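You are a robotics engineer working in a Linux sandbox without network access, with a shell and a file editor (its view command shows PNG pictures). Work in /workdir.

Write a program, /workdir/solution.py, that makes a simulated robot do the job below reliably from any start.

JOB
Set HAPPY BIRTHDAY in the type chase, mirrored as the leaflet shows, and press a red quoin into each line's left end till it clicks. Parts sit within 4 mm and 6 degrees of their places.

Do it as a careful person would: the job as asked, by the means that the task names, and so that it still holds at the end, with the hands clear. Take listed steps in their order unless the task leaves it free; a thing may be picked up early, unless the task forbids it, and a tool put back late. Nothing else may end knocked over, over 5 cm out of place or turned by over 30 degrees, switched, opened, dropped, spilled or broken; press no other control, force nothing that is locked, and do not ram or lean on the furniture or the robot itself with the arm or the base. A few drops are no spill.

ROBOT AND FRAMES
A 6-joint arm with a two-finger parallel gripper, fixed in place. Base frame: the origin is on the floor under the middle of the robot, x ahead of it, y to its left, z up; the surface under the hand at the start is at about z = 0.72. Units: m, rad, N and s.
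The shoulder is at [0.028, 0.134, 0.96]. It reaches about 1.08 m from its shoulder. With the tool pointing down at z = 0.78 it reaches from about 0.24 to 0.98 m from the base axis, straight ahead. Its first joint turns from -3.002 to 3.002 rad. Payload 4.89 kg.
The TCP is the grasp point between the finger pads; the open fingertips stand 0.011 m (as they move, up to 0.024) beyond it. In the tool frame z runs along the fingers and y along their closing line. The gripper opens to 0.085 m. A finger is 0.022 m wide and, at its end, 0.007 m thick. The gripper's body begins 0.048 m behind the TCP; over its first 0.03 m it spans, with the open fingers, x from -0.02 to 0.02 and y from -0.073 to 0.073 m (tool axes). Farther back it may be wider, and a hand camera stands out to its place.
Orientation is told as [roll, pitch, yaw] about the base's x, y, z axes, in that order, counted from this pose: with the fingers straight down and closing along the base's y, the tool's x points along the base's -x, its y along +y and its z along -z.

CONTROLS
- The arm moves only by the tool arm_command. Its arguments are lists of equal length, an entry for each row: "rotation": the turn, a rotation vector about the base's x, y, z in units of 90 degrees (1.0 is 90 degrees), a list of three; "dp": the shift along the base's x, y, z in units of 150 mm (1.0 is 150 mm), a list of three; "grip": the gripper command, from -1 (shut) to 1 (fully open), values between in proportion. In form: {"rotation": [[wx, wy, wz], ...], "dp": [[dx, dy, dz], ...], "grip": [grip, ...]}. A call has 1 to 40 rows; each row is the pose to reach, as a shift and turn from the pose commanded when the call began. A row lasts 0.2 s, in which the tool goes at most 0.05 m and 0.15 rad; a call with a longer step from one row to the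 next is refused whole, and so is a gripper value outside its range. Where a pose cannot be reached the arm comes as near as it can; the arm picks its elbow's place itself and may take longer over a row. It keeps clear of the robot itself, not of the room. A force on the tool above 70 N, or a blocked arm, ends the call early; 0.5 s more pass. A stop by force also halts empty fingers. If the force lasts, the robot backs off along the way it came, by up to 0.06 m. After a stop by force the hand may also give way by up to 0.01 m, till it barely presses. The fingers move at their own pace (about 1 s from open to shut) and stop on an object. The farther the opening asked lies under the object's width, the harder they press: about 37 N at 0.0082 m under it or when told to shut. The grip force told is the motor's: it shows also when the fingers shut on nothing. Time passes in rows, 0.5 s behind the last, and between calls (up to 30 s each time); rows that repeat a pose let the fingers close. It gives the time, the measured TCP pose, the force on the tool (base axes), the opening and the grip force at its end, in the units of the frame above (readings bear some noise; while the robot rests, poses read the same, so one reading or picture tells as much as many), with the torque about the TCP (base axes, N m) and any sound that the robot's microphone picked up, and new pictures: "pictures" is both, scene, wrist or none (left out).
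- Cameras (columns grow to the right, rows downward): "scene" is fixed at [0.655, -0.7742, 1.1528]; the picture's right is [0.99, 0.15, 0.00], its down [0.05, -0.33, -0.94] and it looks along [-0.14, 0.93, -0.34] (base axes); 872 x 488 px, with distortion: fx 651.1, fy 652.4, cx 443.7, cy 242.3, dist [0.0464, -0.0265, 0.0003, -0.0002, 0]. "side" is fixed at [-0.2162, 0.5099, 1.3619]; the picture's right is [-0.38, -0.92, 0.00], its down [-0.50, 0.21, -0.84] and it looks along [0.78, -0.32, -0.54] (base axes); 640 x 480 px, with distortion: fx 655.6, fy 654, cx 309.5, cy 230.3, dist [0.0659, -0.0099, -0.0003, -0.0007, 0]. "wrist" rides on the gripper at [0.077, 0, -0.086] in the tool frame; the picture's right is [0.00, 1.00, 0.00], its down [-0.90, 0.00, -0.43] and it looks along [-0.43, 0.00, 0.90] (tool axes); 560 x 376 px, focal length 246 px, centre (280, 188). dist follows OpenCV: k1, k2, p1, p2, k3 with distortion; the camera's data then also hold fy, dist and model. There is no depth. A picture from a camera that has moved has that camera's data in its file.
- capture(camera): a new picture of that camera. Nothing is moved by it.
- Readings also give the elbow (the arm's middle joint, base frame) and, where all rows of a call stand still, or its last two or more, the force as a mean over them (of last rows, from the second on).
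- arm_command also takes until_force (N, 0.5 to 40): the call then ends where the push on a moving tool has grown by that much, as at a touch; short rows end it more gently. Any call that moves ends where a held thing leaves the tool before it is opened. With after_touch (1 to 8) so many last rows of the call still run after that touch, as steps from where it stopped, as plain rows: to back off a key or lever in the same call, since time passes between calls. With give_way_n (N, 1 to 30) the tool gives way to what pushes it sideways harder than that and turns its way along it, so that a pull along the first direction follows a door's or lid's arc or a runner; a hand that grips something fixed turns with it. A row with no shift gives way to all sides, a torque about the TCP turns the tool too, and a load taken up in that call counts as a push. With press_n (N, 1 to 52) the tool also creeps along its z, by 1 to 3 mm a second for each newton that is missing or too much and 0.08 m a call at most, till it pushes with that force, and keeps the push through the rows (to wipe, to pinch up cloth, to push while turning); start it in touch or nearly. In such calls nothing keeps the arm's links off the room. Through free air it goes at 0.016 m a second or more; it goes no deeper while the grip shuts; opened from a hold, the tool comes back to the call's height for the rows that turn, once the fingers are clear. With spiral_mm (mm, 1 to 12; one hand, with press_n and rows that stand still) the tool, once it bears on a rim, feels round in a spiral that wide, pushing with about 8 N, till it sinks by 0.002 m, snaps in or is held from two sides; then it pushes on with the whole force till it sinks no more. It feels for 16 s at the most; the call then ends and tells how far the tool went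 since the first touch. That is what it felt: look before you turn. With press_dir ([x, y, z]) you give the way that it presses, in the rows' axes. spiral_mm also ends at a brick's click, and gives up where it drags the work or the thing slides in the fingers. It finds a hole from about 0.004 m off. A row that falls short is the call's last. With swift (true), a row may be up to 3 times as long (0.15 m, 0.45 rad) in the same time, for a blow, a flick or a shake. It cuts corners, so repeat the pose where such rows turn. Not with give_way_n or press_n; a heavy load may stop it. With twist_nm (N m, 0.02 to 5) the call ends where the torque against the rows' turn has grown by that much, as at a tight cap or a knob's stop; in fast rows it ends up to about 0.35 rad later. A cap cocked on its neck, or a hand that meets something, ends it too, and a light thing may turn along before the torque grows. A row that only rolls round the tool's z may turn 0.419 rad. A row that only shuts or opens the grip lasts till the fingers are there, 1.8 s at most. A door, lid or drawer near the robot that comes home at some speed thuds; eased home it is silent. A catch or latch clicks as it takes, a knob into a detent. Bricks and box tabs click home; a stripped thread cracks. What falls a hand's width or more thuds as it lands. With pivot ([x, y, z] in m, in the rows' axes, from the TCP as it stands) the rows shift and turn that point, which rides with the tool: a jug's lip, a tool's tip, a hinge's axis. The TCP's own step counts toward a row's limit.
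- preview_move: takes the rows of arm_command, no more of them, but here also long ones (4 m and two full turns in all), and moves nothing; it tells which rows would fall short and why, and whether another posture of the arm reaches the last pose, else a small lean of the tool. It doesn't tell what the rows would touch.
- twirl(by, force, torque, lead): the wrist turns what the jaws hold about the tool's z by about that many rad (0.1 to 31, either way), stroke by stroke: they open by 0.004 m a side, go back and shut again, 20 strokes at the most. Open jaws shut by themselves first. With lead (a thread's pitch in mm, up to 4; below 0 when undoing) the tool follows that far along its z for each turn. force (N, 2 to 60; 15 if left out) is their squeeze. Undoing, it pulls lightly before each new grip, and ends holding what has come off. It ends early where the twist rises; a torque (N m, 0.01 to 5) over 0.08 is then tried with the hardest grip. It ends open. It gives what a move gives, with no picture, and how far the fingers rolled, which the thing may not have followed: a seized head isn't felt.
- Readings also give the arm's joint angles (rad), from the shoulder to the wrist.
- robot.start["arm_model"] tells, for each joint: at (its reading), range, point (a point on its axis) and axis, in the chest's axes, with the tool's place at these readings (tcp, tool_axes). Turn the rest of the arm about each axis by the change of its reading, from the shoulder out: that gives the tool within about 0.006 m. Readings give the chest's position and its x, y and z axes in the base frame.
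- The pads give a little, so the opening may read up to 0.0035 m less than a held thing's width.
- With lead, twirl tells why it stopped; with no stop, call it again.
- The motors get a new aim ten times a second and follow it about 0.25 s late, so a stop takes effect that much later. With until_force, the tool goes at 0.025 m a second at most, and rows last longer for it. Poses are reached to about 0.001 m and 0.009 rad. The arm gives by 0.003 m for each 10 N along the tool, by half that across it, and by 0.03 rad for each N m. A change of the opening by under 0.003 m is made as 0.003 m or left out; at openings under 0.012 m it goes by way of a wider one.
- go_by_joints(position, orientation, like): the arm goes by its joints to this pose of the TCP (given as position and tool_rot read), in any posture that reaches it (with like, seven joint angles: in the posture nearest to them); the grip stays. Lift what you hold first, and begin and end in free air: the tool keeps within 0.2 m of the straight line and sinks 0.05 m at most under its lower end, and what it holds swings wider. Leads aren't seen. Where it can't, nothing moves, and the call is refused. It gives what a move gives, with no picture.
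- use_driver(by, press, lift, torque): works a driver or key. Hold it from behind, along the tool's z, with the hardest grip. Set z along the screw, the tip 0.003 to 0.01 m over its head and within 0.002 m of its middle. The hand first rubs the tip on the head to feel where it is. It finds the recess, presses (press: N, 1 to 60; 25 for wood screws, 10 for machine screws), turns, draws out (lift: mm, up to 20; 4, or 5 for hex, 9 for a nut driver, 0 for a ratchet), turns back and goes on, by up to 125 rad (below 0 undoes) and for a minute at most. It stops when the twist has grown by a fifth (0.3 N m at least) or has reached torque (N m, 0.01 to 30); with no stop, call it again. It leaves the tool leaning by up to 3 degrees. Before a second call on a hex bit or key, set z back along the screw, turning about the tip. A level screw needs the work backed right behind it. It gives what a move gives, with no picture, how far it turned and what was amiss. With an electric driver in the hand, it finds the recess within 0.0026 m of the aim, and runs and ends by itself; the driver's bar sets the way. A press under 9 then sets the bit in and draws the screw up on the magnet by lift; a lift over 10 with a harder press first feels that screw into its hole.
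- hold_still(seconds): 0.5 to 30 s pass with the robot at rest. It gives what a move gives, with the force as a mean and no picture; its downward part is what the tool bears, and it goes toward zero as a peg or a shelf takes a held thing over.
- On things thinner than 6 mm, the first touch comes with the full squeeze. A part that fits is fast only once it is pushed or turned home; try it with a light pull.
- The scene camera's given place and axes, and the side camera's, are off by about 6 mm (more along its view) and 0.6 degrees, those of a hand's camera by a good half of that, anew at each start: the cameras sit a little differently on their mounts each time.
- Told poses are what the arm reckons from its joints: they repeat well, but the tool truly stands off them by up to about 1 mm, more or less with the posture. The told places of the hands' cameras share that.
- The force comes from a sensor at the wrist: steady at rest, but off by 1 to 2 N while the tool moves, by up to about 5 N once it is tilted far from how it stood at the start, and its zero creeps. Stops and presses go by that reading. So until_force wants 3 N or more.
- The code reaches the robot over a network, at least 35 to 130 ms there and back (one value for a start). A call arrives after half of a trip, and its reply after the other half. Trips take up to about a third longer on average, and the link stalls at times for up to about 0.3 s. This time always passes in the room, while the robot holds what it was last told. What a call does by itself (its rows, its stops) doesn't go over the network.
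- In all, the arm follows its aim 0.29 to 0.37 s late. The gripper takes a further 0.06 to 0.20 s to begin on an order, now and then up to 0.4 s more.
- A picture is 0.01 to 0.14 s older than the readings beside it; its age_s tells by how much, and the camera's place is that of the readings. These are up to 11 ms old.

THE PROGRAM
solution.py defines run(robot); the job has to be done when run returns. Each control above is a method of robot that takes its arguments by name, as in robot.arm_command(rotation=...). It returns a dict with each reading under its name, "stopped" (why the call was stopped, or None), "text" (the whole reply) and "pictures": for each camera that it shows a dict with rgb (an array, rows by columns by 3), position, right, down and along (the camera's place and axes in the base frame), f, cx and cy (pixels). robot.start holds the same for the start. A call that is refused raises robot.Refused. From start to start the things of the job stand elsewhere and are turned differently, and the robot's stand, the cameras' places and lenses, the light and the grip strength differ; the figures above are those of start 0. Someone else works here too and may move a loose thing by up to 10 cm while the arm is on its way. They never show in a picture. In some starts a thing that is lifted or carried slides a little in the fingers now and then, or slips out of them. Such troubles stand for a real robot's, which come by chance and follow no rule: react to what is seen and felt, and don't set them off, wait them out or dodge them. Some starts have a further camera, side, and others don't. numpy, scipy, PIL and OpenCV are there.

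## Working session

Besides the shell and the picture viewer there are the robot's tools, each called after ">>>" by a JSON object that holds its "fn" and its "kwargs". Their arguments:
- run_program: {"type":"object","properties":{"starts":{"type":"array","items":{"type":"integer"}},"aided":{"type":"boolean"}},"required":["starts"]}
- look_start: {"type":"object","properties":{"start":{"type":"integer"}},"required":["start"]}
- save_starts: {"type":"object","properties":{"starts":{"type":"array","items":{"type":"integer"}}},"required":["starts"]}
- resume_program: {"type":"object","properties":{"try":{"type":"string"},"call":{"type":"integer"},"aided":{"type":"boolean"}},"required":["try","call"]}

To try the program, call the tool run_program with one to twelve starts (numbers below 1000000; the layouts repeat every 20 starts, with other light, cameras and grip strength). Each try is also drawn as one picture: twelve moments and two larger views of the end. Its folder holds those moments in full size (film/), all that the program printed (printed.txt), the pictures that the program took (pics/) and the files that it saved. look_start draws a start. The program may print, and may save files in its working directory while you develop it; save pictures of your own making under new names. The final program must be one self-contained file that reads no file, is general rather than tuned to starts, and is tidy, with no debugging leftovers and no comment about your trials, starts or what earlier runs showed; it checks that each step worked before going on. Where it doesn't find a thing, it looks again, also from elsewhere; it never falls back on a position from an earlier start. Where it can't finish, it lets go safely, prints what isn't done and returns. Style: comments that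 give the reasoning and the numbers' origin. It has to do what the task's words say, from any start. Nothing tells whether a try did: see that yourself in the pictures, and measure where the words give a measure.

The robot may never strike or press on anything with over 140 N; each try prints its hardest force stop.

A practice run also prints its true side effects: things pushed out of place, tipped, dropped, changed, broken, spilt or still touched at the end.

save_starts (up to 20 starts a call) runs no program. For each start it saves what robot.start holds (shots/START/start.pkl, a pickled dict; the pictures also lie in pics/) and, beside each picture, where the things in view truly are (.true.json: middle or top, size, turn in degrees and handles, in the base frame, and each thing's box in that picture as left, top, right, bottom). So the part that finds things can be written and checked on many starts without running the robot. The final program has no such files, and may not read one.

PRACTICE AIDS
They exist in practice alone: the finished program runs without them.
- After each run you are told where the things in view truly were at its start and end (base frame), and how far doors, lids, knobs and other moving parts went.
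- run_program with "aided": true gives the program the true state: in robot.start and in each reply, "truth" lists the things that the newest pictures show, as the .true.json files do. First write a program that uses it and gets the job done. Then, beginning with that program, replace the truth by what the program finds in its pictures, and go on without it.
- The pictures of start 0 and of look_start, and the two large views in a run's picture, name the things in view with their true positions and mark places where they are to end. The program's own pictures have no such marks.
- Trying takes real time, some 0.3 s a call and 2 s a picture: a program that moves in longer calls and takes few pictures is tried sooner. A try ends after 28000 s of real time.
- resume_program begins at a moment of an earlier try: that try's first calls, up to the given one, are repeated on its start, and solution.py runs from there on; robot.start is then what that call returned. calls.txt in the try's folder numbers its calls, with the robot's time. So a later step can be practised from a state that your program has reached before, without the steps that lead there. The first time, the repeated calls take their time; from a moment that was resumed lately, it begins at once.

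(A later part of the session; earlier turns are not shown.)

```bash
cd /workdir && cat src/c_site.py
```

```text
# ------------------------------------------------------------------------------------------------
# The chase
# ------------------------------------------------------------------------------------------------
def yellowness(rgb):
    return (rgb[..., 0] - rgb[..., 2]) / (rgb.sum(-1) + 30)


def spot_chase(view, centre, radius, cell):
    """The best match for a grey rectangle in a ring of wood: a score from 0 to 1, and its pose."""
    steps = np.arange(-int(radius / cell), int(radius / cell) + 1) * cell
    grid = np.stack(np.broadcast_arrays(steps[None], steps[:, None], 0.0), -1)
    wood = np.clip(yellowness(view.rgb) / 0.12, 0, 1)       # the board reads about 0.12, steel below 0
    best = (-np.inf, None)
    for yaw in np.radians(np.arange(0, 180, 3)):
        points = carry(flat(centre, yaw), grid)
        plan = sample(wood, view.project(points), 0.5)

        def mean(x, y, width, depth):
            boxed = cv2.blur(plan, (round(width / cell), round(depth / cell)))
            return np.roll(boxed, (-round(y / cell), -round(x / cell)), (0, 1))

        quarters = list(itertools.product((-1, 1), repeat=2))
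        ring = [mean(0.145 * x, 0, 0.02, 0.12) for x in (-1, 1)]
        ring += [mean(0.06 * x, 0.082 * y, 0.12, 0.02) for x, y in quarters]
        inner = [mean(0.06 * x, 0.03 * y, 0.12, 0.06) for x, y in quarters]
        score = (np.min(ring, 0) + np.mean(ring, 0) - np.max(inner, 0) - np.mean(inner, 0)) / 2
        peak = np.unravel_index(score.argmax(), score.shape)
        if score[peak] > best[0]:
            best = (score[peak], flat(points[peak], yaw))
    return best


def chase_rim():
    """Points along the outer edge of the chase's top, and the outward direction at each."""
    points, outward = [], []
    for axis, side in itertools.product((0, 1), (-1, 1)):
        for share in np.linspace(-0.93, 0.93, 28 if axis else 14):
            points.append(np.append(CHASE_HALF * ((share, side) if axis else (side, share)), 0))
            outward.append(side * np.eye(3)[axis])
    return np.array(points), np.array(outward)


RIM, RIM_OUTWARD = chase_rim()


def find_rim(view, chase, reach, clear):
    """Where steel turns to wood within `reach` px of the rim: which points, their pixels and normals."""
    points, outward = carry(chase, RIM), RIM_OUTWARD @ chase[:3, :3].T
    pixels = view.project(points)
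    along = unit(view.project(points + 1e-4 * np.cross(UP, outward)) - pixels + 1e-9)
    across = along[:, ::-1] * [1, -1]
    across *= np.sign(((view.project(points + 1e-4 * outward) - pixels) * across).sum(1, keepdims=True))
    offsets = np.arange(-reach - 1, reach + 1.1, 0.25)
    lines = pixels[:, None] + offsets[:, None] * across[:, None]
    profile = np.mean([sample(view.rgb[..., 0] - view.rgb[..., 2], lines + k * along[:, None], 0)
                       for k in range(-2, 3)], 0)
    rise = profile[:, 8:] - profile[:, :-8]
    weight = np.maximum(rise - 0.5 * rise.max(1, keepdims=True), 0) + 1e-9
    found = pixels + across * ((weight * offsets[4:-4]).sum(1) / weight.sum(1))[:, None]
    # An outer wall that faces the camera mirrors the board and makes the edge vague.
    usable = (rise.max(1) > 15) & (sample(clear, lines, 0).min(1) > 0.99) & (((view.eye - points) * outward).sum(1) < 0)
    return usable, found[usable], across[usable]


def fit_chase(views, chase, mount=None, reaches=(14, 8, 4, 2.5, 2.5), parts=()):
    """Fit the chase's place to its rim and, if a mount is given, the camera's mount along with it.

    Gives the chase, the mount and the number of rim points per picture that fit within 1 px.
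    """
    clears = [view.clear * (1 - covered(parts, view)) for view in views]
    # Weak pulls toward the first guess settle what the pictures leave open. The task puts the
    # mount's error at about 4 mm and 0.006 rad; 0.3 px is the scatter of a rim point.
    spread = np.array([0.01, 0.01, 0.03] + ([] if mount is None else [0.004] * 3 + [0.006] * 3))
    values = np.zeros(3) if mount is None else np.r_[0, 0, 0, mount]

    def apply(values):
        if mount is not None:
            for view in views:
                view.remount(values[3:])
        return chase @ flat((values[0], values[1], 0), values[2])

    def errors(values):
        points = carry(apply(values), RIM)
        return np.concatenate([((view.project(points[usable]) - found) * across).sum(1)
                               for view, (usable, found, across) in zip(views, rims)] + [0.3 * values / spread])

    for reach in reaches:
        current = apply(values)
        rims = [find_rim(view, current, reach, clear) for view, clear in zip(views, clears)]
        values = least_squares(errors, values, loss="soft_l1", f_scale=0.3, x_scale=1e-3).x
    support = (np.abs(errors(values)[:-len(values)]) < 1).sum() / len(views)
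    return apply(values), values[3:], support


def facing_marks(chase, views):
    """The chase's pose with x toward the end that bears the two brass triangles."""
    def brass(side):
        marks = carry(chase, [(side * 0.1195, y, 0) for y, _ in LINES])
        return np.mean([sample(yellowness(view.rgb), view.project(marks)[None], 0).mean()
                        for view in views if view.shows(marks) > 0.99] or [0])

    return chase if brass(1) > brass(-1) else chase @ flat((0, 0, 0), np.pi)


# ------------------------------------------------------------------------------------------------
# Colours
# ------------------------------------------------------------------------------------------------
# Means and spreads of (redness, yellowness, lightness) in log units. They are counted from the
# board's colour, which cancels the light and the camera's cast. Taken from labelled pictures.
COLOURS = {
    "board": (((0, 0.005, -0.03), (0.018, 0.045, 0.15)), ((0, 0.06, -0.33), (0.022, 0.055, 0.18))),
    "table": (((-0.24, -0.10, -0.27), (0.04, 0.035, 0.2)), ((-0.26, -0.08, -0.8), (0.06, 0.06, 0.35))),
    "steel": (((0.01, -0.27, -0.4), (0.03, 0.05, 0.5)),),
    "wall": (((-0.03, 0.08, -0.9), (0.08, 0.14, 0.35)),),           # the board's and the chase's sides
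    "other": (((0.01, -0.17, -0.3), (0.03, 0.04, 0.5)), ((-0.23, 0.44, -0.35), (0.06, 0.1, 0.3))),
    "ink": (((0.11, -0.32, -0.85), (0.055, 0.07, 0.4)), ((0.06, -0.1, -1.5), (0.08, 0.15, 0.35))),
    "lit wood": (((-0.01, 0.07, -0.1), (0.028, 0.075, 0.25)),),
    "dim wood": (((0, 0.25, -0.58), (0.045, 0.075, 0.24)),),
    "spacer": (((0.17, -0.07, -0.58), (0.04, 0.1, 0.25)), ((0.16, 0.19, -1.35), (0.06, 0.08, 0.3))),
    "quoin": (((0.68, -0.12, -0.6), (0.22, 0.17, 0.45)),),
}


def shades(rgb):
    logs = np.log(blur(rgb, 0.7) + 12)
    return logs @ np.array([[1, 0, 1 / 3], [-1.55, 1, 1 / 3], [0.55, -1, 1 / 3]], np.float32)


def likelihood(shade, name):
    """The density of a colour class, with wide tails for noise and mixed pixels."""
    return np.mean([(1 + (((shade - np.float32(mean)) / np.float32(spread)) ** 2).sum(-1) / 8) ** -5.5 / np.prod(spread)
                    for mean, spread in COLOURS[name]], 0).astype(np.float32)


# ------------------------------------------------------------------------------------------------
# The work top
# ------------------------------------------------------------------------------------------------
class Site:
    """What stays put: the chase, the board, and a map of other things such as the leaflet."""
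    CELL = 0.003
    EXTENT = (0.63, 0.51)       # half the map's size, about the chase

    def __init__(self, chase, views):
        self.frame = self.chase = chase
        self.board_z = chase[2, 3] - CHASE_HEIGHT
        self.table_z = self.board_z - BOARD_THICK
        x, y = (np.arange(-extent, extent, self.CELL) for extent in self.EXTENT)
        self.grid = carry(chase, np.stack(np.broadcast_arrays(x[None], y[:, None], 0.0), -1))
        self.behind = np.broadcast_to(y[:, None], self.grid.shape[:2])
        ring = carry(chase, RIM + 0.022 * RIM_OUTWARD - CHASE_HEIGHT * UP)
        self.white = np.nanmedian(np.vstack([sample(self.masked(view, shades(view.rgb)), view.project(ring)[None])[0]
                                             for view in views]), 0)
        # Till the pictures tell better, the leaflet may stand anywhere from 0.15 m behind the chase's middle.
        self.board, self.board_half = shifted(chase, -CHASE_HEIGHT * UP), np.array(self.EXTENT)
        self.raise_obstacles((self.behind > 0.15).astype(np.uint8), np.zeros(self.behind.shape, np.uint8))

    @staticmethod
    def masked(view, image):
        return np.where(view.clear.reshape(view.clear.shape + (1,) * (image.ndim - 2)) > 0, image, np.nan).astype(np.float32)

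    def plan(self, view, image, height):
        """An image as it lies on the map at this height; NaN where the view doesn't show it."""
        return sample(self.masked(view, image), view.project(self.grid * [1, 1, 0] + height * UP))

    def in_the_open(self, view, height):
        """For each cell at this height, whether the view has the table or the board behind it."""
        cells = self.grid * [1, 1, 0] + height * UP
        behind = view.eye + (cells - view.eye) * (view.eye[2] - self.table_z) / (view.eye[2] - height)
        return (self.foreign == 0) & (self.look_up(self.foreign, behind, 1) == 0)

    def look_up(self, chart, points, outside):
        cells = ((points - self.frame[:3, 3]) @ self.frame[:3, :2] + self.EXTENT) / self.CELL
        return sample(chart, cells.reshape(-1, *cells.shape[-2:]), outside).reshape(points.shape[:-1])

    def square(self, size):
        return np.ones((round(size / self.CELL) | 1,) * 2, np.uint8)

    def chart(self, views):
        """Find the board's outline, and take all that is neither board nor table for an obstacle."""
        seen = {"board": [], "table": [], "cloth": []}
        for view in views:
            shade = shades(view.rgb) - self.white
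            rest = likelihood(shade, "dim wood") + likelihood(shade, "other") + 5
            seen["board"].append(self.plan(view, likelihood(shade, "board") > rest, self.board_z))
            seen["table"].append(self.plan(view, likelihood(shade, "table") > rest, self.table_z))
            seen["cloth"].append(self.plan(view, (shade[..., 0] < -0.12) & (shade[..., 1] > 0.25), self.table_z + 0.015))
        votes = {name: np.nansum(plans, 0) / np.maximum(np.isfinite(plans).sum(0), 1) for name, plans in seen.items()}
        under_chase = outside_by(self.frame, CHASE_HALF + 0.012, self.grid) < 0
        wood = cv2.morphologyEx(((votes["board"] > 0.45) | under_chase).astype(np.uint8), cv2.MORPH_OPEN, self.square(0.027))
        pieces = cv2.connectedComponents(wood)[1]
        points = self.grid[pieces == pieces[under_chase][0]][:, :2]
        middle, size, angle = cv2.minAreaRect(points.astype(np.float32))
        self.board = flat((*middle, self.board_z), np.radians(angle))
        self.board_half = np.array(size) / 2

        bare = (np.nan_to_num(seen["table"]).max(0) > 0.7) | (outside_by(self.board, self.board_half, self.grid) < 0.004)
        bare &= outside_by(self.frame, self.EXTENT, self.grid) < -0.06
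        # What is thinner than 60 mm is a loose part; those are kept clear of by their models.
        foreign = cv2.morphologyEx((~bare).astype(np.uint8), cv2.MORPH_OPEN, self.square(0.06))
        cloth = cv2.morphologyEx((votes["cloth"] > 0.4).astype(np.uint8), cv2.MORPH_CLOSE, self.square(0.09))
        self.raise_obstacles(foreign, cv2.dilate(cloth, self.square(0.03)))

    def raise_obstacles(self, foreign, cloth):
        """The folded cloth is 25 mm high and the tray 55. The leaflet leans back, rising 1.9 mm in each."""
        inward = cv2.distanceTransform(foreign * (1 - cloth) * (self.behind > 0.1), cv2.DIST_L2, 5) * self.CELL
        rise = np.where(cloth > 0, 0.025, np.clip(1.9 * inward, 0.055, 0.28))
        self.foreign, self.heights = foreign, (self.table_z + foreign * rise).astype(np.float32)

    def off_board(self, points):
        return outside_by(self.board, self.board_half, points)

    def floor(self, points):
        """The height of the table, the board or the chase under these points; their edges count 2 mm wider."""
        x, y = np.abs((points - self.chase[:3, 3]) @ self.chase[:3, :2]).T
        in_channel = (x < CHANNEL_END - 0.002) & (np.abs(y - LINES[0][0]) < BODY / 2 - 0.002)
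        return np.where(outside_by(self.chase, CHASE_HALF, points) < 0.002, self.chase[2, 3] - CHANNEL_DEPTH * in_channel,
                        np.where(self.off_board(points) < 0.002, self.board_z, self.table_z))

    def ground(self, points):
        return np.maximum(self.floor(points), self.look_up(self.heights, points, self.table_z))

    def evidence(self, view):
        """For each pixel, from -1 to 1: how much likelier wood, ink, spacer and quoin are than what lies behind."""
        def region(frame, half, z, grow):
            mask = np.zeros(view.rgb.shape[:2], np.uint8)
            corners = np.array([(1, 1), (-1, 1), (-1, -1), (1, -1), (1, 1)]) * (half + grow)
            edge = np.linspace(corners[:-1], corners[1:], 20, axis=1).reshape(-1, 2)
            points = carry(frame, np.c_[edge, np.full(len(edge), z)])
            points = points[(points - view.eye) @ view.frame[:3, 2] > 0.03]
            if len(points) > 2:
                cv2.fillConvexPoly(mask, cv2.convexHull(view.project(points).astype(np.int32)), 1)
            return mask.astype(np.float32)

        shade = shades(view.rgb) - self.white
        board, board_core = (region(self.board, self.board_half, 0, grow) for grow in (0.005, -0.005))
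        steel, steel_core = (region(self.chase, CHASE_HALF, 0, grow) for grow in (0.002, -0.002))
        walls = np.maximum(np.maximum(board, region(self.board, self.board_half, -BOARD_THICK, 0.005)) - board_core,
                           np.maximum(steel, region(self.chase, CHASE_HALF, -CHASE_HEIGHT, 0.003)) - steel_core)
        behind = (board * (1 - steel_core) * likelihood(shade, "board") + steel * likelihood(shade, "steel")
                  + (1 - board_core) * (likelihood(shade, "table") + 0.2 * likelihood(shade, "other"))
                  + walls * likelihood(shade, "wall"))
        floor = 3       # the density of colours that fit no class
        # A block's lit top may look just like the board, so that colour hardly speaks against it.
        wood = np.max([likelihood(shade, "lit wood"), likelihood(shade, "dim wood"), 0.8 * likelihood(shade, "board")], 0)
        materials = np.dstack([wood] + [likelihood(shade, name) for name in ("ink", "spacer", "quoin")])
        return np.clip(np.log((materials + floor) / (behind[..., None] + floor)) / 3, -1, 1) * view.clear[..., None]


def outside_by(frame, half, points):
    """How far points lie outside a rectangle, seen from above; below 0 within it."""
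    return (np.abs((points - frame[:3, 3]) @ frame[:3, :2]) - half).max(-1)
```

```bash
cd /workdir && cat src/d_part.py src/e_find.py
```

```text
# ------------------------------------------------------------------------------------------------
# Parts: a drawn model, fitted to pictures
# ------------------------------------------------------------------------------------------------
# The corners of each side of a box (see CORNERS), in the order -x, +x, -y, +y, -z, +z.
SIDES = ((0, 1, 3, 2), (4, 5, 7, 6), (0, 1, 5, 4), (2, 3, 7, 6), (0, 2, 6, 4), (1, 3, 7, 5))
GLYPH_WALL, GLYPH_FACE = 7, 8       # labels in a drawing; 0 is the background, 1 to 6 are the sides
FINE = 4                            # drawings are made this much finer than the picture


class Part:
    def __init__(self, kind, frame):
        self.kind, self.frame = kind, frame
        self.letter = kind in OUTLINES
        self.width = WIDTH[kind]
        body = PLAIN_HEIGHT.get(kind, SHOULDER)
        self.low = np.array([-self.width / 2, -BODY / 2, 0])
        self.high = np.array([self.width / 2, BODY / 2, body])
        self.height = FACE if self.letter else body
        self.seen_closely = False

    def at(self, frame):
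        return Part(self.kind, frame)

    @property
    def middle(self):
        return carry(self.frame, (self.low + self.high) / 2)

    @property
    def corners(self):
        return carry(self.frame, box_corners(self.low, (*self.high[:2], self.height)))

    @property
    def tilt(self):
        return np.arccos(np.clip(self.frame[2, 2], -1, 1))

    @property
    def upper_axis(self):
        """The one of its own six directions that points up most."""
        return AXES[(AXES @ self.frame[2, :3]).argmax()]

    @property
    def upright(self):
        return self.upper_axis[2] > 0.5

    def draw(self, view, origin, size, fine=FINE):
        """The labels of what the camera sees of the part, in a window of its picture."""
        canvas = np.zeros((size[1] * fine, size[0] * fine), np.uint8)
        eye = (view.eye - self.frame[:3, 3]) @ self.frame[:3, :3]

        def pixels(points):         # with four bits behind the point, as OpenCV takes them
            return np.rint(((view.project(carry(self.frame, points)) - origin + 0.5) * fine - 0.5) * 16).astype(np.int32)

        def draw_body():
            corners = pixels(box_corners(self.low, self.high))
            for k, side in enumerate(SIDES):
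                if eye[k // 2] > self.high[k // 2] if k % 2 else eye[k // 2] < self.low[k // 2]:
                    cv2.fillConvexPoly(canvas, corners[list(side)], k + 1, shift=4)

        def draw_glyph():           # its walls as a stack of slices
            rings = OUTLINES[self.kind]
            ends = np.cumsum([len(ring) for ring in rings])[:-1]
            outline = np.vstack(rings)
            foot, face = (pixels(np.c_[outline, np.full(len(outline), z)]) for z in (SHOULDER, FACE))
            for share in np.linspace(0, 1, 5):
                label = GLYPH_FACE if share == 1 and eye[2] > FACE else GLYPH_WALL
                cv2.fillPoly(canvas, np.split((foot + share * (face - foot)).astype(np.int32), ends), label, shift=4)

        if self.letter and eye[2] <= SHOULDER:
            draw_glyph()
        draw_body()
        if self.letter and eye[2] > SHOULDER:
            draw_glyph()
        return canvas

    def window(self, view, margin):
        """Origin and size of the picture's window round the part, or None if little of it is in view."""
        pixels = view.project(self.corners)
        origin = np.maximum(np.floor(pixels.min(0)) - margin, 0).astype(int)
        size = np.minimum(np.ceil(pixels.max(0)) + margin, view.size).astype(int) - origin
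        return (origin, size) if size.min() > 2 * margin else None


def crop(image, origin, size):
    return image[origin[1]:origin[1] + size[1], origin[0]:origin[0] + size[0]]


class Overlay:
    """A part's drawing laid over one picture, in the colours that suit the picture best.

    Light, glare and colour cast vary, so each side's colour is solved for, and the background is
    continued inward from around the part. Only the places of the edges say where the part is.
    Rival guesses widen the area, so that all are judged on the same pixels.
    """
    LENS_BLUR = 0.8     # px

    def __init__(self, part, view, window, smoothing, rivals=()):
        self.view, self.window = view, window
        self.sigma = np.hypot(self.LENS_BLUR, smoothing)
        raw = crop(view.rgb, *window)
        clear = crop(view.clear, *window)
        self.seen = blur(raw * clear[..., None], smoothing) / (blur(clear, smoothing)[..., None] + 1e-6)
        canvas = part.draw(view, *window)
        labels = [k for k in range(1, 9) if (canvas == k).any()]
        cover = np.stack([self.shrink((canvas == k).astype(np.float32), 0) for k in labels or [1]], -1)
        inside = cover.sum(-1) > 0.02
        for rival in rivals:
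            inside |= rival.draw(view, *window, 1) > 0
        around = clear * (1 - cv2.dilate(inside.astype(np.float32), np.ones((3, 3), np.uint8)))
        self.background = ((blur(raw * around[..., None], 2) + 1e-3 * blur(raw * around[..., None], 8))
                           / (blur(around, 2) + 1e-3 * blur(around, 8) + 1e-9)[..., None])
        reach = 2 * int(self.sigma + 2) + 1
        self.used = (cv2.dilate(inside.astype(np.uint8), np.ones((reach, reach), np.uint8)) * clear) > 0
        cover = blur(cover, self.sigma).reshape(cover.shape)[self.used].astype(float)
        target = self.seen[self.used] - (1 - cover.sum(1, keepdims=True)) * self.background[self.used]
        mean = raw[inside].mean(0) if inside.any() else np.zeros(3)
        colours = mean + np.linalg.solve(cover.T @ cover + 2 * np.eye(cover.shape[1]),
                                         cover.T @ (target - cover.sum(1, keepdims=True) * mean))
        self.palette = np.tile(np.append(mean, 1), (9, 1)).astype(np.float32)
        self.palette[labels or [1], :3] = colours
        self.palette[0] = 0
        self.error = target - cover @ colours

    def shrink(self, fine, sigma):
        return blur(cv2.resize(fine, tuple(self.window[1]), interpolation=cv2.INTER_AREA), sigma)

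    def paint(self, part):
        painted = self.shrink(self.palette.take(part.draw(self.view, *self.window), axis=0), self.sigma)[self.used]
        return painted[:, :3] + (1 - painted[:, 3:]) * self.background[self.used]


def moved(part, step):
    """The part after a shift and a turn about its middle, given as six numbers in the base's axes."""
    return part.at(shifted(turned(part.frame, step[3:], part.middle), step[:3]))


SLIDING = np.eye(6)[[0, 1, 5]]      # the ways in which a part that lies flat can move
FREE = np.eye(6)


def fit_part(part, views, freedoms, smoothings=(2.5, 2.5, 1.2, 1.2, 0, 0)):
    """Gauss-Newton from blurred to sharp; pixels that are off by much more than 25 levels count less."""
    for smoothing in smoothings:
        normal, gradient = np.zeros((len(freedoms),) * 2), np.zeros(len(freedoms))
        probes = freedoms * np.repeat([0.0005, 0.0005 / 0.015], 3)      # each moves the edges by about 0.5 mm
        for view in views:
            window = part.window(view, 8)
            if window is None:
                continue
            overlay = Overlay(part, view, window, smoothing)
            slopes = np.array([(overlay.paint(moved(part, probe)) - overlay.paint(moved(part, -probe))) / 2
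                               for probe in probes]).reshape(len(probes), -1)
            weights = np.repeat(1 / (1 + (norm(overlay.error) / 25) ** 2), 3)
            normal += (slopes * weights) @ slopes.T
            gradient += (slopes * weights) @ overlay.error.ravel()
        step = np.linalg.solve(normal + (1e-3 * np.trace(normal) / len(normal) + 1) * np.eye(len(normal)), gradient)
        # Solving for the colours soaks up part of every error, so the steps come out short.
        part = moved(part, np.clip(1.5 * step, -10, 10) @ probes)
    return part


def misfits(rivals, views):
    """How far each of these guesses at one part is from the pictures, in levels per pixel."""
    windows = [(view, rivals[0].window(view, 14)) for view in views]
    return [np.concatenate([np.minimum(norm(Overlay(part, view, window, 0, rivals).error), 60)
                            for view, window in windows if window is not None] + [[60]]).mean() for part in rivals]


def covered(parts, view):
    """1 where the picture shows one of these parts."""
    mask = np.zeros(view.rgb.shape[:2], np.uint8)
    for part in parts:
        mask |= part.draw(view, np.zeros(2), view.size, 1)
    return cv2.dilate((mask > 0).astype(np.float32), np.ones((5, 5), np.uint8))


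# ------------------------------------------------------------------------------------------------
# Finding parts. Each view carries the site's evidence for the materials; a guess at a part scores
# the evidence under its drawing.
# ------------------------------------------------------------------------------------------------
RESTS = [pose(rotvec=np.multiply(turn, np.pi / 2))      # face up, on either side, on either end, face down
         for turn in ((0, 0, 0), (0, 1, 0), (0, -1, 0), (1, 0, 0), (-1, 0, 0), (2, 0, 0))]
STILL = np.zeros((1, 3))
SYMMETRIC = ("H", "I", "spacer", "quoin")               # the same after a half turn


def centred(kind, orientation, middle):
    part = Part(kind, orientation)
    return part.at(shifted(orientation, middle - part.middle))


def lattice(across, upward, step):
    x, z = (np.arange(-round(reach / step), round(reach / step) + 1) * step for reach in (across, upward))
    return np.array(list(itertools.product(x, x, z)))


def match(part, views, shifts=STILL):
    """The part after the best of these shifts, its score, and the pixels that it takes up."""
    channels = [0, 1] if part.letter else [2] if part.kind == "spacer" else [3]
    palette = np.float32([(0, 0)] + [(1, 0)] * 6 + [(0, 1)] * 2)[:, :len(channels)]
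    scores, area, middle, corners = np.zeros(len(shifts)), 1e-9, part.middle, part.corners
    for view in views:
        pixels = view.project(corners)
        origin = np.floor(pixels.min(0)).astype(int) - 1
        size = np.minimum(np.ceil(pixels.max(0)).astype(int) + 2 - origin, 250)
        drawing = cv2.resize(palette.take(part.draw(view, origin, size, 2), axis=0), tuple(size), interpolation=cv2.INTER_AREA)
        offsets = view.project(middle + shifts) - view.project(middle)
        margin = min(int(np.abs(offsets).max()) + 1, 100)
        patch = cv2.warpAffine(view.evidence, np.float32(np.c_[np.eye(2), margin - origin]), tuple(size + 2 * margin),
                               flags=cv2.INTER_NEAREST)[..., channels]
        scores += sample(cv2.matchTemplate(patch, drawing, cv2.TM_CCORR), offsets[None] + margin, 0)[0]
        area += drawing.sum() * view.shows(corners)
    return part.at(shifted(part.frame, shifts[scores.argmax()])), scores.max(), area


def best_views(views, point):
    """The three nearest views that show the space round a point."""
    around = point + box_corners(np.full(3, -0.015), np.full(3, 0.015))
    merit = [view.shows(around) ** 2 / norm(view.eye - point) for view in views]
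    return [views[k] for k in np.argsort(merit)[::-1][:3] if merit[k] > 0.5]


def climb(part, views):
    """Turn and shift a guess for as long as that raises its score."""
    shifts = lattice(0.003, 0.003, 0.001)
    part, score, _ = match(part, views, shifts)
    for angle in (0.25, 0.1):
        for _ in range(4):
            better, high, _ = max((match(moved(part, np.r_[0, 0, 0, angle * axis]), views, shifts) for axis in AXES),
                                  key=lambda found: found[1])
            if high <= score:
                break
            part, score = better, high
    return part, score


def ranked(guesses, views, shifts):
    return [found[0] for found in sorted((match(guess, views, shifts) for guess in guesses), key=lambda found: -found[1])]


def named(part, views, kinds, freedoms):
    """With the part's place and tilt known, let the kinds and their half turns compete on the pictures."""
    turns = np.pi * np.vstack([STILL, UP] if part.tilt < 0.8 else [STILL, np.eye(3)])
    guesses = [centred(kind, part.frame @ pose(rotvec=turn), part.middle) for kind in kinds for turn in turns
               if (kind in OUTLINES) == part.letter and not (kind in SYMMETRIC and turn[2])]
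    rivals = ranked(guesses, views, lattice(0.003, 0, 0.001))[:4 if part.letter else 1]
    rivals = [fit_part(guess, views, freedoms, (1.5, 1.2, 0)) for guess in rivals]
    return rivals[np.argmin(misfits(rivals, views))]


def identify(point, views, kinds):
    """The kind and pose of the part near a point that two or more views show."""
    def all_round(kind, rest, step):
        return [centred(kind, flat((0, 0, 0), yaw) @ rest, point)
                for yaw in np.radians(np.arange(0, 180 if kind in SYMMETRIC and rest[2, 2] > 0.9 else 360, step))]

    def best_of(guesses):
        climbed = [climb(guess, views) for guess in ranked(guesses, views[:2], lattice(0.009, 0.006, 0.0015))[:3]]
        return max(climbed, key=lambda found: found[1])

    part, score = best_of([guess for kind in kinds for guess in all_round(kind, RESTS[0], 15)])
    if score < 0.7 * within_reach(part, views):
        # A block that hides its face shows little but its width: the narrowest and the widest stand for all.
        letters = sorted(set(kinds) & set(OUTLINES), key=WIDTH.get)
        stand_ins = sorted(set(letters[:1] + letters[-1:]) | set(kinds) - set(letters))
        lying, high = best_of([guess for kind in stand_ins for rest in RESTS[1:] for guess in all_round(kind, rest, 20)])
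        part = lying if high > score else part
    return part


def within_reach(part, views):
    """The score that the part would have if every pixel of it were of the likeliest material there."""
    return sum((np.maximum(view.evidence.max(-1), 0) * covered([part], view)).sum() for view in views)


def ribs(part, views):
    """The depth of a quoin's three ribs, 5.2 mm apart, in the shading of its top; NaN if that isn't seen."""
    across = np.linspace(-0.0078, 0.0078, 48, endpoint=False)
    points = carry(part.frame, np.stack(np.broadcast_arrays(across, np.linspace(-0.012, 0.012, 40)[:, None], part.height), -1))
    depths = []
    for view in views:
        if unit(view.eye - part.middle) @ part.frame[:3, 2] > 0.4 and view.shows(points.reshape(-1, 3)) > 0.99:
            shading = np.log(sample(view.rgb.sum(-1), view.project(points)).mean(0) + 1)
            shading -= np.polyval(np.polyfit(across, shading, 2), across)
            depths.append(2 * abs(np.mean(shading * np.exp(2j * np.pi * across / 0.0052))))
    return max(depths, default=np.nan)


def right_way_up(part, views):
    """Of the poses in which a plain part looks alike, the one that it has; a spacer is the same both ways up."""
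    if part.letter:
        return part
    turns = np.arange(0, 2 * np.pi, np.pi if part.kind == "spacer" else np.pi / 2)
    poses = sorted((centred(part.kind, part.frame @ pose(rotvec=(0, turn, 0)), part.middle) for turn in turns),
                   key=lambda guess: guess.tilt)
    if part.kind == "spacer" or norm(views[0].eye - part.middle) > 0.25:
        return poses[0]
    # Ribs shade a face by 2 to 6 %, grain by under 0.5 %. If no face in view has them, a hidden one does.
    return poses[np.nan_to_num([ribs(guess, views) for guess in poses], nan=0.009).argmax()]


def levelled(part, views, site):
    """If the part lies about flat, the same part fitted as lying just so. Only an edge can tilt it a little."""
    lean = lean_of(UP, part.frame[:3, :3] @ part.upper_axis)
    level = moved(part, np.r_[0, 0, 0, lean])
    floors = site.floor(level.middle + 0.75 * (level.corners - level.middle))
    drop = min(floors - level.corners[:, 2].min(), key=abs)
    if norm(lean) > (0.1 if np.ptp(floors) else 0.2) or abs(drop) > 0.005:
        return part
    return fit_part(level.at(shifted(level.frame, drop * UP)), views, SLIDING, (1.2, 0, 0))


def plausible(part, views):
    """Whether every view shows the part's colours there, and the part accounts for most of what is seen."""
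    matches = np.array([match(part, [view])[1:] for view in views])
    return (matches[:, 0] > 0.08 * matches[:, 1]).all() and matches[:, 0].sum() > 0.55 * within_reach(part, views)


def detect(site, views, fixed, guesses, kinds, centre, radius):
    """The loose parts. Within the circle, guesses are tried on the views and new parts are sought."""
    def blank(parts):
        for view in views:
            view.evidence = view.evidence * (1 - covered(parts, view))[..., None]

    def settle(guess, near):
        part = named(fit_part(guess, near, FREE), near, kinds, FREE)
        part = right_way_up(levelled(part, near, site), near)
        part.seen_closely = norm(near[1].eye - part.middle) < 0.25
        # It has to rest on something: on the work top, or on the type in the chase.
        on_type = outside_by(site.chase, CHASE_HALF, part.middle) < 0
        gap = part.corners[:, 2].min() - site.floor(part.corners).max()
        rests = -0.02 < gap < 0.008 + FACE * on_type and site.look_up(site.foreign, part.corners, 1).mean() < 0.6
        return [part] if rests and plausible(part, near) else []

    for view in views:
        view.evidence = site.evidence(view)
    blank(fixed)
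    found = []
    for guess in guesses:
        near = best_views(views, guess.middle)
        if len(near) < 2 or norm((guess.middle - centre)[:2]) > radius:
            found.append(guess)
        elif match(guess, near, lattice(0.004, 0, 0.002))[1] > 0:
            found += settle(guess, near)
    blank(found)

    height = site.board_z + 0.01
    wanted = norm((site.grid - centre)[..., :2]) < radius
    # The leaflet shows parts too, and the floor may have the colour of wood.
    opens = [site.in_the_open(view, height) for view in views]
    for _ in range(40):
        plans = [site.plan(view, np.maximum(view.evidence.max(-1), 0), height) * open_ for view, open_ in zip(views, opens)]
        counts = np.isfinite(plans).sum(0)
        heap = blur((np.nansum(plans, 0) / np.maximum(counts, 2)).astype(np.float32), 0.008 / site.CELL) * wanted * (counts > 1)
        if heap.max() < 0.15:       # a part heaps up 0.3 to 1
            break
        point = np.append(site.grid[np.unravel_index(heap.argmax(), heap.shape)][:2], height)
        near = best_views(views, point)
        new = settle(identify(point, near, kinds), near) if len(near) > 1 else []
        found += new
        blank(new)
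        wanted &= norm((site.grid - point)[..., :2]) > 0.015
    return found
```

```bash
cd /workdir && cat src/f_arm.py src/g_hold.py w/dev.py w/rp.py w/q2.py
```

```text
# ------------------------------------------------------------------------------------------------
# The arm. Its lengths are those of robot.start["arm_model"].
# ------------------------------------------------------------------------------------------------
SHOULDER_PLACE = np.array([0.06, 0, 0.96])      # on the first joint's axis
HAND_LENGTH = 0.242                             # from the last two joints' crossing to the TCP
WRIST_LINK, SIDE_OFFSET = 0.0997, 0.1333
REACH = 0.805                                   # upper arm and forearm are 0.817 long when straight
ROLL_LIMIT = 2.95                               # the last joint ends at 3.05


def hand(position, yaw, lean=(0, 0, 0)):
    """A tool pose whose camera looks toward `yaw`: pointing down, then leant by a rotation vector."""
    result = pose(position, lean)
    result[:3, :3] = result[:3, :3] @ flat((0, 0, 0), yaw)[:3, :3] @ DOWNWARD
    return result


def posture(tool):
    """The first and the last joint's angles for a tool pose, and the middles of the three wrist joints."""
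    third = carry(tool, (0, 0, -HAND_LENGTH))
    x, y, _ = third - SHOULDER_PLACE
    swing = np.arctan2(y, x) - np.arcsin(min(1, SIDE_OFFSET / np.hypot(x, y)))
    sideways = np.array([-np.sin(swing), np.cos(swing), 0])
    link = unit(np.cross(tool[:3, 2], sideways))
    second = third - WRIST_LINK * link
    return swing, np.arctan2(tool[:3, 1] @ link, tool[:3, 1] @ sideways), (second - SIDE_OFFSET * sideways, second, third)


def roll_of(tool):
    return posture(tool)[1]


def stretch(tool):
    return norm(posture(tool)[2][0] - SHOULDER_PLACE)


def reachable(tool):
    return abs(roll_of(tool)) < ROLL_LIMIT and stretch(tool) < REACH


def leant(tool):
    """The pose, leant outward about the TCP by as little as brings it within reach."""
    axis = unit(np.cross(tool[:3, 3] - SHOULDER_PLACE, UP))
    for _ in range(15):
        if stretch(tool) >= REACH:
            tool = turned(tool, 0.04 * axis, tool[:3, 3])
    return tool


def way(start, end, step, turn):
    """Poses along the straight line, turning the way round that keeps the last joint off its ends."""
    def numbers(tool):
        lean = lean_of(tool[:3, 2])
        swing, roll, _ = posture(tool)
        yaw = yaw_of(pose(rotvec=-lean)[:3, :3] @ tool[:3, :3] @ DOWNWARD)
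        return np.r_[tool[:3, 3], swing - roll + wrap(yaw - swing + roll), lean]

    first = numbers(start)
    change = numbers(end) - first
    count = int(max(norm(change[:3]) / step, (abs(change[3]) + norm(change[4:])) / turn)) + 1
    return [hand(row[:3], row[3], row[4:]) for row in first + np.arange(1, count + 1)[:, None] / count * change]


class Arm:
    STEP, TURN = 0.045, 0.14        # per row, a little under the limits
    ROWS = 20                       # per call, so that a call never turns by half a turn

    def __init__(self, robot):
        self.robot, self.mount, self.opening = robot, np.zeros(6), FULL_OPENING
        self.heard = ""
        self.read(robot.start)

    def read(self, reply):
        """At rest and unloaded the tool is within 0.5 mm of its aim, so moves are counted from its reading."""
        self.tool = pose(reply["position"])
        self.tool[:3, :3] = Rotation.from_euler("xyz", reply["tool_rot"]).as_matrix() @ DOWNWARD
        self.width, self.stopped = reply["width"], reply.get("stopped")
        self.heard += str(reply.get("heard", ""))

    def rows(self, poses, start):
        return {"rotation": [(rotvec_of(tool[:3, :3] @ start[:3, :3].T) / (np.pi / 2)).tolist() for tool in poses],
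                "dp": [((tool[:3, 3] - start[:3, 3]) / 0.15).tolist() for tool in poses],
                "grip": [float(np.clip(2 * self.opening / FULL_OPENING - 1, -1, 1))] * len(poses)}

    def move(self, target, step=STEP, **options):
        """Go straight to a pose. Tells whether the arm was left to go all the way."""
        poses = way(self.tool, target, step, self.TURN)
        poses.append(poses[-1])     # lets the arm settle
        start = self.tool
        while poses:
            batch, poses = poses[:self.ROWS], poses[self.ROWS:]
            self.read(self.robot.arm_command(**self.rows(batch, start), **options))
            start = batch[-1]
            if self.stopped or ("until_force" not in options and norm(self.tool[:3, 3] - start[:3, 3]) > 0.01):
                return False
        return True

    def allows(self, stops):
        """Ask the robot whether it can pass through these poses without meeting itself."""
        poses = [row for start, end in zip([self.tool] + stops, stops) for row in way(start, end, 0.2, 0.8)]
        return "would fall short" not in self.robot.preview_move(**self.rows(poses, self.tool))

    def feel(self, shift, step=0.002, force=4):
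        """Move slowly until something is touched. Tells whether it was."""
        return not self.move(shifted(self.tool, shift), step, until_force=force)

    def press(self, force):
        self.read(self.robot.arm_command(**self.rows([self.tool] * 15, self.tool), press_n=force))

    def grip(self, opening):
        self.opening = opening
        self.read(self.robot.arm_command(**self.rows([self.tool] * 2, self.tool)))

    @property
    def holding(self):
        return self.width > self.opening + 0.004

    def look(self):
        return View(self.robot.capture(camera="wrist")["pictures"]["wrist"], self.mount, self.tool, self.width)
# ------------------------------------------------------------------------------------------------
# Ways to hold a part, and room for the hand
# ------------------------------------------------------------------------------------------------
SET_DEPTH = CHANNEL_DEPTH + 0.002       # fingertips this far over a part's base clear the chase's top
# The body is as the task gives it; the base, the camera and the joints' housings were read off pictures.
HAND_BODY = np.vstack([box_points((-0.022, -0.075, -0.078), (0.022, 0.075, -0.046), 0.012),
                       box_points((-0.042, -0.042, -0.22), (0.042, 0.042, -0.078), 0.021),
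                       box_points((0.04, -0.022, -0.125), (0.102, 0.022, -0.074), 0.015)])
HOUSING = 0.07 * unit(box_points((-1, -1, -1), (1, 1, 0.1), 0.7))


@functools.lru_cache(maxsize=None)
def hand_points(*openings):
    """Points that fill the hand at these openings, in the tool frame."""
    return np.vstack([HAND_BODY] + [box_points(low, high, 0.005 if high[2] > 0 else 0.01)
                                    for opening in openings for low, high in finger_boxes(opening)])


def has_room(tool, points, site, parts, margin):
    """Whether points that ride with the tool, and the wrist, keep this far from the site and the parts."""
    points = np.vstack([carry(tool, points)] + [middle + HOUSING for middle in posture(tool)[2]])
    if (points[:, 2] < site.ground(points) + margin).any():
        return False
    low = points[points[:, 2] < site.board_z + 0.07]
    for part in parts:
        local = (low - part.frame[:3, 3]) @ part.frame[:3, :3]
        if ((local > part.low - margin) & (local < np.append(part.high[:2], part.height) + margin)).all(1).any():
            return False
    return True


class Hold:
    """A grip on a part: the tool's pose in the part's frame, from the fingertips' middle and two directions."""

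    def __init__(self, part, tips, backward, closing):
        self.span = float(np.abs(closing) @ (np.append(part.high[:2], part.height) - part.low))
        self.tool = np.eye(4)
        self.tool[:3] = np.array([np.cross(backward, closing), closing, -backward,
                                  tips + fingertip(self.span) * backward]).T


def setting_holds(part):
    """Square from above and across the line. The fingers keep 1.5 mm short of the right-hand neighbour."""
    tips = np.array([min(0, part.width / 2 - FINGER_HALF - 0.0015), 0, SET_DEPTH])
    return [Hold(part, tips, UP, closing) for closing in AXES[[1, 4]]]


def moving_holds(part):
    """Grips that move a part as it lies, the plainest first: upright and central, then leant or to one side."""
    up, centre, half = part.upper_axis, (part.low + part.high) / 2, (part.high - part.low) / 2
    height = 2 * half @ np.abs(up)
    for lean, offset, depth in itertools.product((0, 0.15, -0.15, 0.3, -0.3), (0, 0.005, -0.005, 0.009, -0.009),
                                                 (height / 2 - 0.002, height - 0.007)):
        yield [Hold(part, centre + (depth - height / 2) * up + offset * np.cross(closing, up),
                    np.cos(lean) * up + np.sin(lean) * np.cross(closing, up), closing)
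               for closing in AXES if abs(closing @ up) < 0.5]


def turning_holds(part, goal):
    """Slanted grips for a quarter turn that brings `goal` up. The tips clear the top by 3 mm both times."""
    up, centre, half = part.upper_axis, (part.low + part.high) / 2, (part.high - part.low) / 2
    for slant in np.radians((45, 58, 32)):
        tips = (centre + up * (FINGER_HALF * np.cos(slant) + 0.003 - half @ np.abs(up))
                + goal * (FINGER_HALF * np.sin(slant) + 0.003 - half @ np.abs(goal)))
        yield [Hold(part, tips, np.cos(slant) * goal + np.sin(slant) * up, side * np.cross(up, goal)) for side in (1, -1)]


def backed(tool):
    """Where the last, straight stretch toward a grip begins: with the tips just over the part."""
    return tool @ pose((0, 0, -0.024))




import pickle, time, traceback, sys
_run = run
class _Rec:
    def __init__(s, robot):
        s.r = robot; s.start = robot.start; s.Refused = robot.Refused; s.log = []; s.n = 0; s.clock = 0
        s.log.append(('start', {}, s.slim(robot.start)))
    def slim(s, r):
        r = dict(r); r.pop('truth', None)
        r['pictures'] = {k: {a: b for a, b in p.items() if a != 'rgb'} for k, p in r.get('pictures', {}).items()}
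        return r
    def __getattr__(s, name):
        def f(**k):
            r = getattr(s.r, name)(**k); s.n += 1; s.clock = r.get('clock', s.clock); s.log.append((name, k, s.slim(r))); return r
        return f
def run(robot):
    rec = _Rec(robot); t = time.time(); c = time.process_time(); lines = []
    def dbg(*a): lines.append('%d %.0fs ' % (rec.n, rec.clock) + ' '.join(str(x) for x in a))
    def pr(*a): dbg('PRINT', *a); sys.stdout.write(lines[-1][:150] + '\n')
    globals()['print'] = pr
    def mm(x): return np.round(np.asarray(x) * 1000, 1).tolist()
    def desc(p): return None if p is None else '%s%s yaw%.0f tilt%.0f%s' % (p.kind, np.round(p.middle * 1000).astype(int).tolist(), np.degrees(yaw_of(p.frame)), np.degrees(p.tilt), '*' * bool(p.seen_closely))
    def hook(cls, name, show):
        f = getattr(cls, name)
        def g(s, *a, **k):
            r = f(s, *a, **k); dbg(name, show(s, a, r)); return r
        setattr(cls, name, g)
    C = Compositor
    hook(C, 'find_chase', lambda s, a, r: (mm(s.site.chase[:3, 3]), round(yaw_of(s.site.chase), 3), mm(s.arm.mount)))
    hook(C, 'survey', lambda s, a, r: (len(s.loose), [desc(p) for p in s.loose]))
    hook(C, 'look_again', lambda s, a, r: (desc(a[0]), desc(r)))
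    hook(C, 'inspect', lambda s, a, r: (len(s.loose), len(s.missing)))
    hook(C, 'pick', lambda s, a, r: (r, desc(a[0]), mm(a[1].tool[:3, 3]), mm(s.arm.width)))
    hook(C, 'put_down', lambda s, a, r: desc(a[0]))
    rel = lambda s: mm(carry(np.linalg.inv(s.site.chase), (s.arm.tool @ np.linalg.inv(s.held[1].tool))[:3, 3]))
    hook(C, 'seat', lambda s, a, r: (mm(a[:2]), rel(s)))
    hook(C, 'slide', lambda s, a, r: rel(s))
    hook(C, 'leave', lambda s, a, r: (r.kind, mm(r.frame[:2, 3] - a), round(np.degrees(yaw_of(r.frame)), 1)))
    hook(C, 'set_quoin', lambda s, a, r: (s.arm.heard, mm(s.line_end(a[0]))))
    hook(C, 'track_chase', lambda s, a, r: (mm(s.site.chase[:2, 3]), round(np.degrees(yaw_of(s.site.chase)), 2), mm(carry(np.linalg.inv(s.held[0].at(s.arm.tool @ np.linalg.inv(s.held[1].tool)).frame), a[1][0].middle)[0]) if s.held else '', round(np.degrees(a[1][0].tilt), 1)))
    try: _run(rec)
    except Exception:
        dbg(traceback.format_exc()); sys.stdout.write(traceback.format_exc()[-600:])
    dbg('real %.0f cpu %.0f' % (time.time() - t, time.process_time() - c))
    open('dbg.txt', 'w').write('\n'.join(lines) + '\n'); pickle.dump(rec.log, open('log.pkl', 'wb'))
import sys; sys.path.insert(0,'/workdir/w')
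from lib import *
np.set_printoptions(precision=3,suppress=True,linewidth=160)
def rundir(x): return sorted(glob.glob('/workdir/runs/*start%s'%x))[-1] if '_' not in str(x) else '/workdir/runs/'+x
def load(x):
    d=rundir(x); return d,pickle.load(open(d+'/log.pkl','rb'))
@functools.lru_cache(None)
def numbers(d):
    ns=sorted(int(f.split('/')[-1].split('_')[0]) for f in glob.glob(d+'/pics/*_wrist.png')); log=pickle.load(open(d+'/log.pkl','rb'))
    return dict(zip([0]+[n for n in range(len(log)) if log[n][0]=='capture'],ns))
def with_pics(d,n,r):
    r=dict(r); r['pictures']={k:dict(p,rgb=cv2.imread('%s/pics/%03d_%s.png'%(d,numbers(d)[n],k))[...,::-1].copy()) for k,p in r['pictures'].items()}; return r
class End(Exception): pass
class Fake:
    class Refused(Exception): pass
    def __init__(s,x,stop=None):
        s.d,s.log=load(x); s.n=0; s.start=with_pics(s.d,0,s.log[0][2]); s.stop=stop
    def __getattr__(s,name):
        def f(**k):
            s.n+=1
            if s.n>=len(s.log) or (s.stop and s.n>s.stop): raise End('end')
            if s.log[s.n][0]!=name: raise End('diverged at %d: %s vs %s'%(s.n,name,s.log[s.n][0]))
            return with_pics(s.d,s.n,s.log[s.n][2])
        return f
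def view_at(x,n,mount,log=None):
    d,log=(rundir(x),log) if log else load(x)
    k=max(i for i in range(n) if 'position' in log[i][2]); r=log[k][2]
    return View(with_pics(d,n,log[n][2])['pictures']['wrist'],mount,tool_of(r),r['width'])
def captures(log,a,b): return [n for n in range(a,min(b+1,len(log))) if log[n][0]=='capture']
def base(x):
    """site (charted) and mount of a run, from its first pictures"""
    import os
    d,log=load(x); txt=open(d+'/dbg.txt').read().splitlines()
    n0=int([l for l in txt if ' find_chase ' in l][0].split()[0]); n1=int([l for l in txt if ' survey ' in l][0].split()[0])
    L=[l for l in txt if ' find_chase ' in l][0].split('find_chase ')[1]; c,yaw,m=eval(L); m=np.array(m)/1000
    V=[view_at(x,n,m,log) for n in captures(log,1,n0)]; S=[view_at(x,n,m,log) for n in captures(log,n0+1,n1)]
    site=Site(flat(np.array(c)/1000,yaw),V); site.chart(S); return site,m,S,log,txt
def show_site(site,S,parts=()):
    mos=np.nan_to_num(np.nanmedian([site.plan(v,v.rgb,0.725) for v in S],0))
    P=np.array([site.plan(v,site.evidence(v).max(-1),0.739) for v in S]); occ=np.nansum(P,0)/np.maximum(np.isfinite(P).sum(0),2)
    o=np.dstack([np.clip(occ,0,1)*255,np.clip(occ,0,1)*255,(site.heights-site.table_z)/0.12*255]).clip(0,255)
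    e=np.abs(site.off_board(site.grid))<0.002; o[e]=(255,0,0)
    return [cv2.resize(x[::-1],None,fx=1.4,fy=1.4) for x in (mos,o)]
from rp import *
import re,warnings; warnings.simplefilter('ignore')
def desc(p): return '%s%s y%.0f t%.0f'%(p.kind,np.round(p.middle*1000).astype(int).tolist(),np.degrees(yaw_of(p.frame)),np.degrees(p.tilt))
for x in sys.argv[1:]:
    site,m,S,log,txt=base(x); t=time.time()
    P=detect(site,S,[],[],list(WIDTH),site.chase[:3,3],0.7); print(len(P),''.join(sorted(p.kind[0] for p in P)),[desc(p) for p in P if p.tilt>0.01],time.time()-t)
    for l in txt:
        g=re.match(r"(\d+) \d+s pick \(True, '(\w+)\[.*', (\[.*\]),",l)
        if not g: continue
        n=captures(log,int(g[1]),9999)[0]; v=view_at(x,n,m,log); p=Part(g[2],np.eye(4)); best=None
        for h in setting_holds(p):
            q=p.at(v.tool@np.linalg.inv(h.tool))
            if abs(wrap(yaw_of(q.frame)-yaw_of(site.chase)))<1: best=q
        ax=v.tool[:3,:3]; F=np.array([np.r_[ax[:,0],0,0,0],np.r_[0,0,0,ax[:,1]]])
        a=fit_part(best,[v],F[:1]); b=fit_part(best,[v],F)
        print(n,g[2],'x only %.1f'%((a.middle-best.middle)@ax[:,0]*1000),'x %.1f pitch %.1f'%((b.middle-best.middle)@ax[:,0]*1000,np.degrees(rotvec_of(b.frame@np.linalg.inv(best.frame))@ax[:,1])),np.round(misfits([best,a,b],[v]),1))
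```

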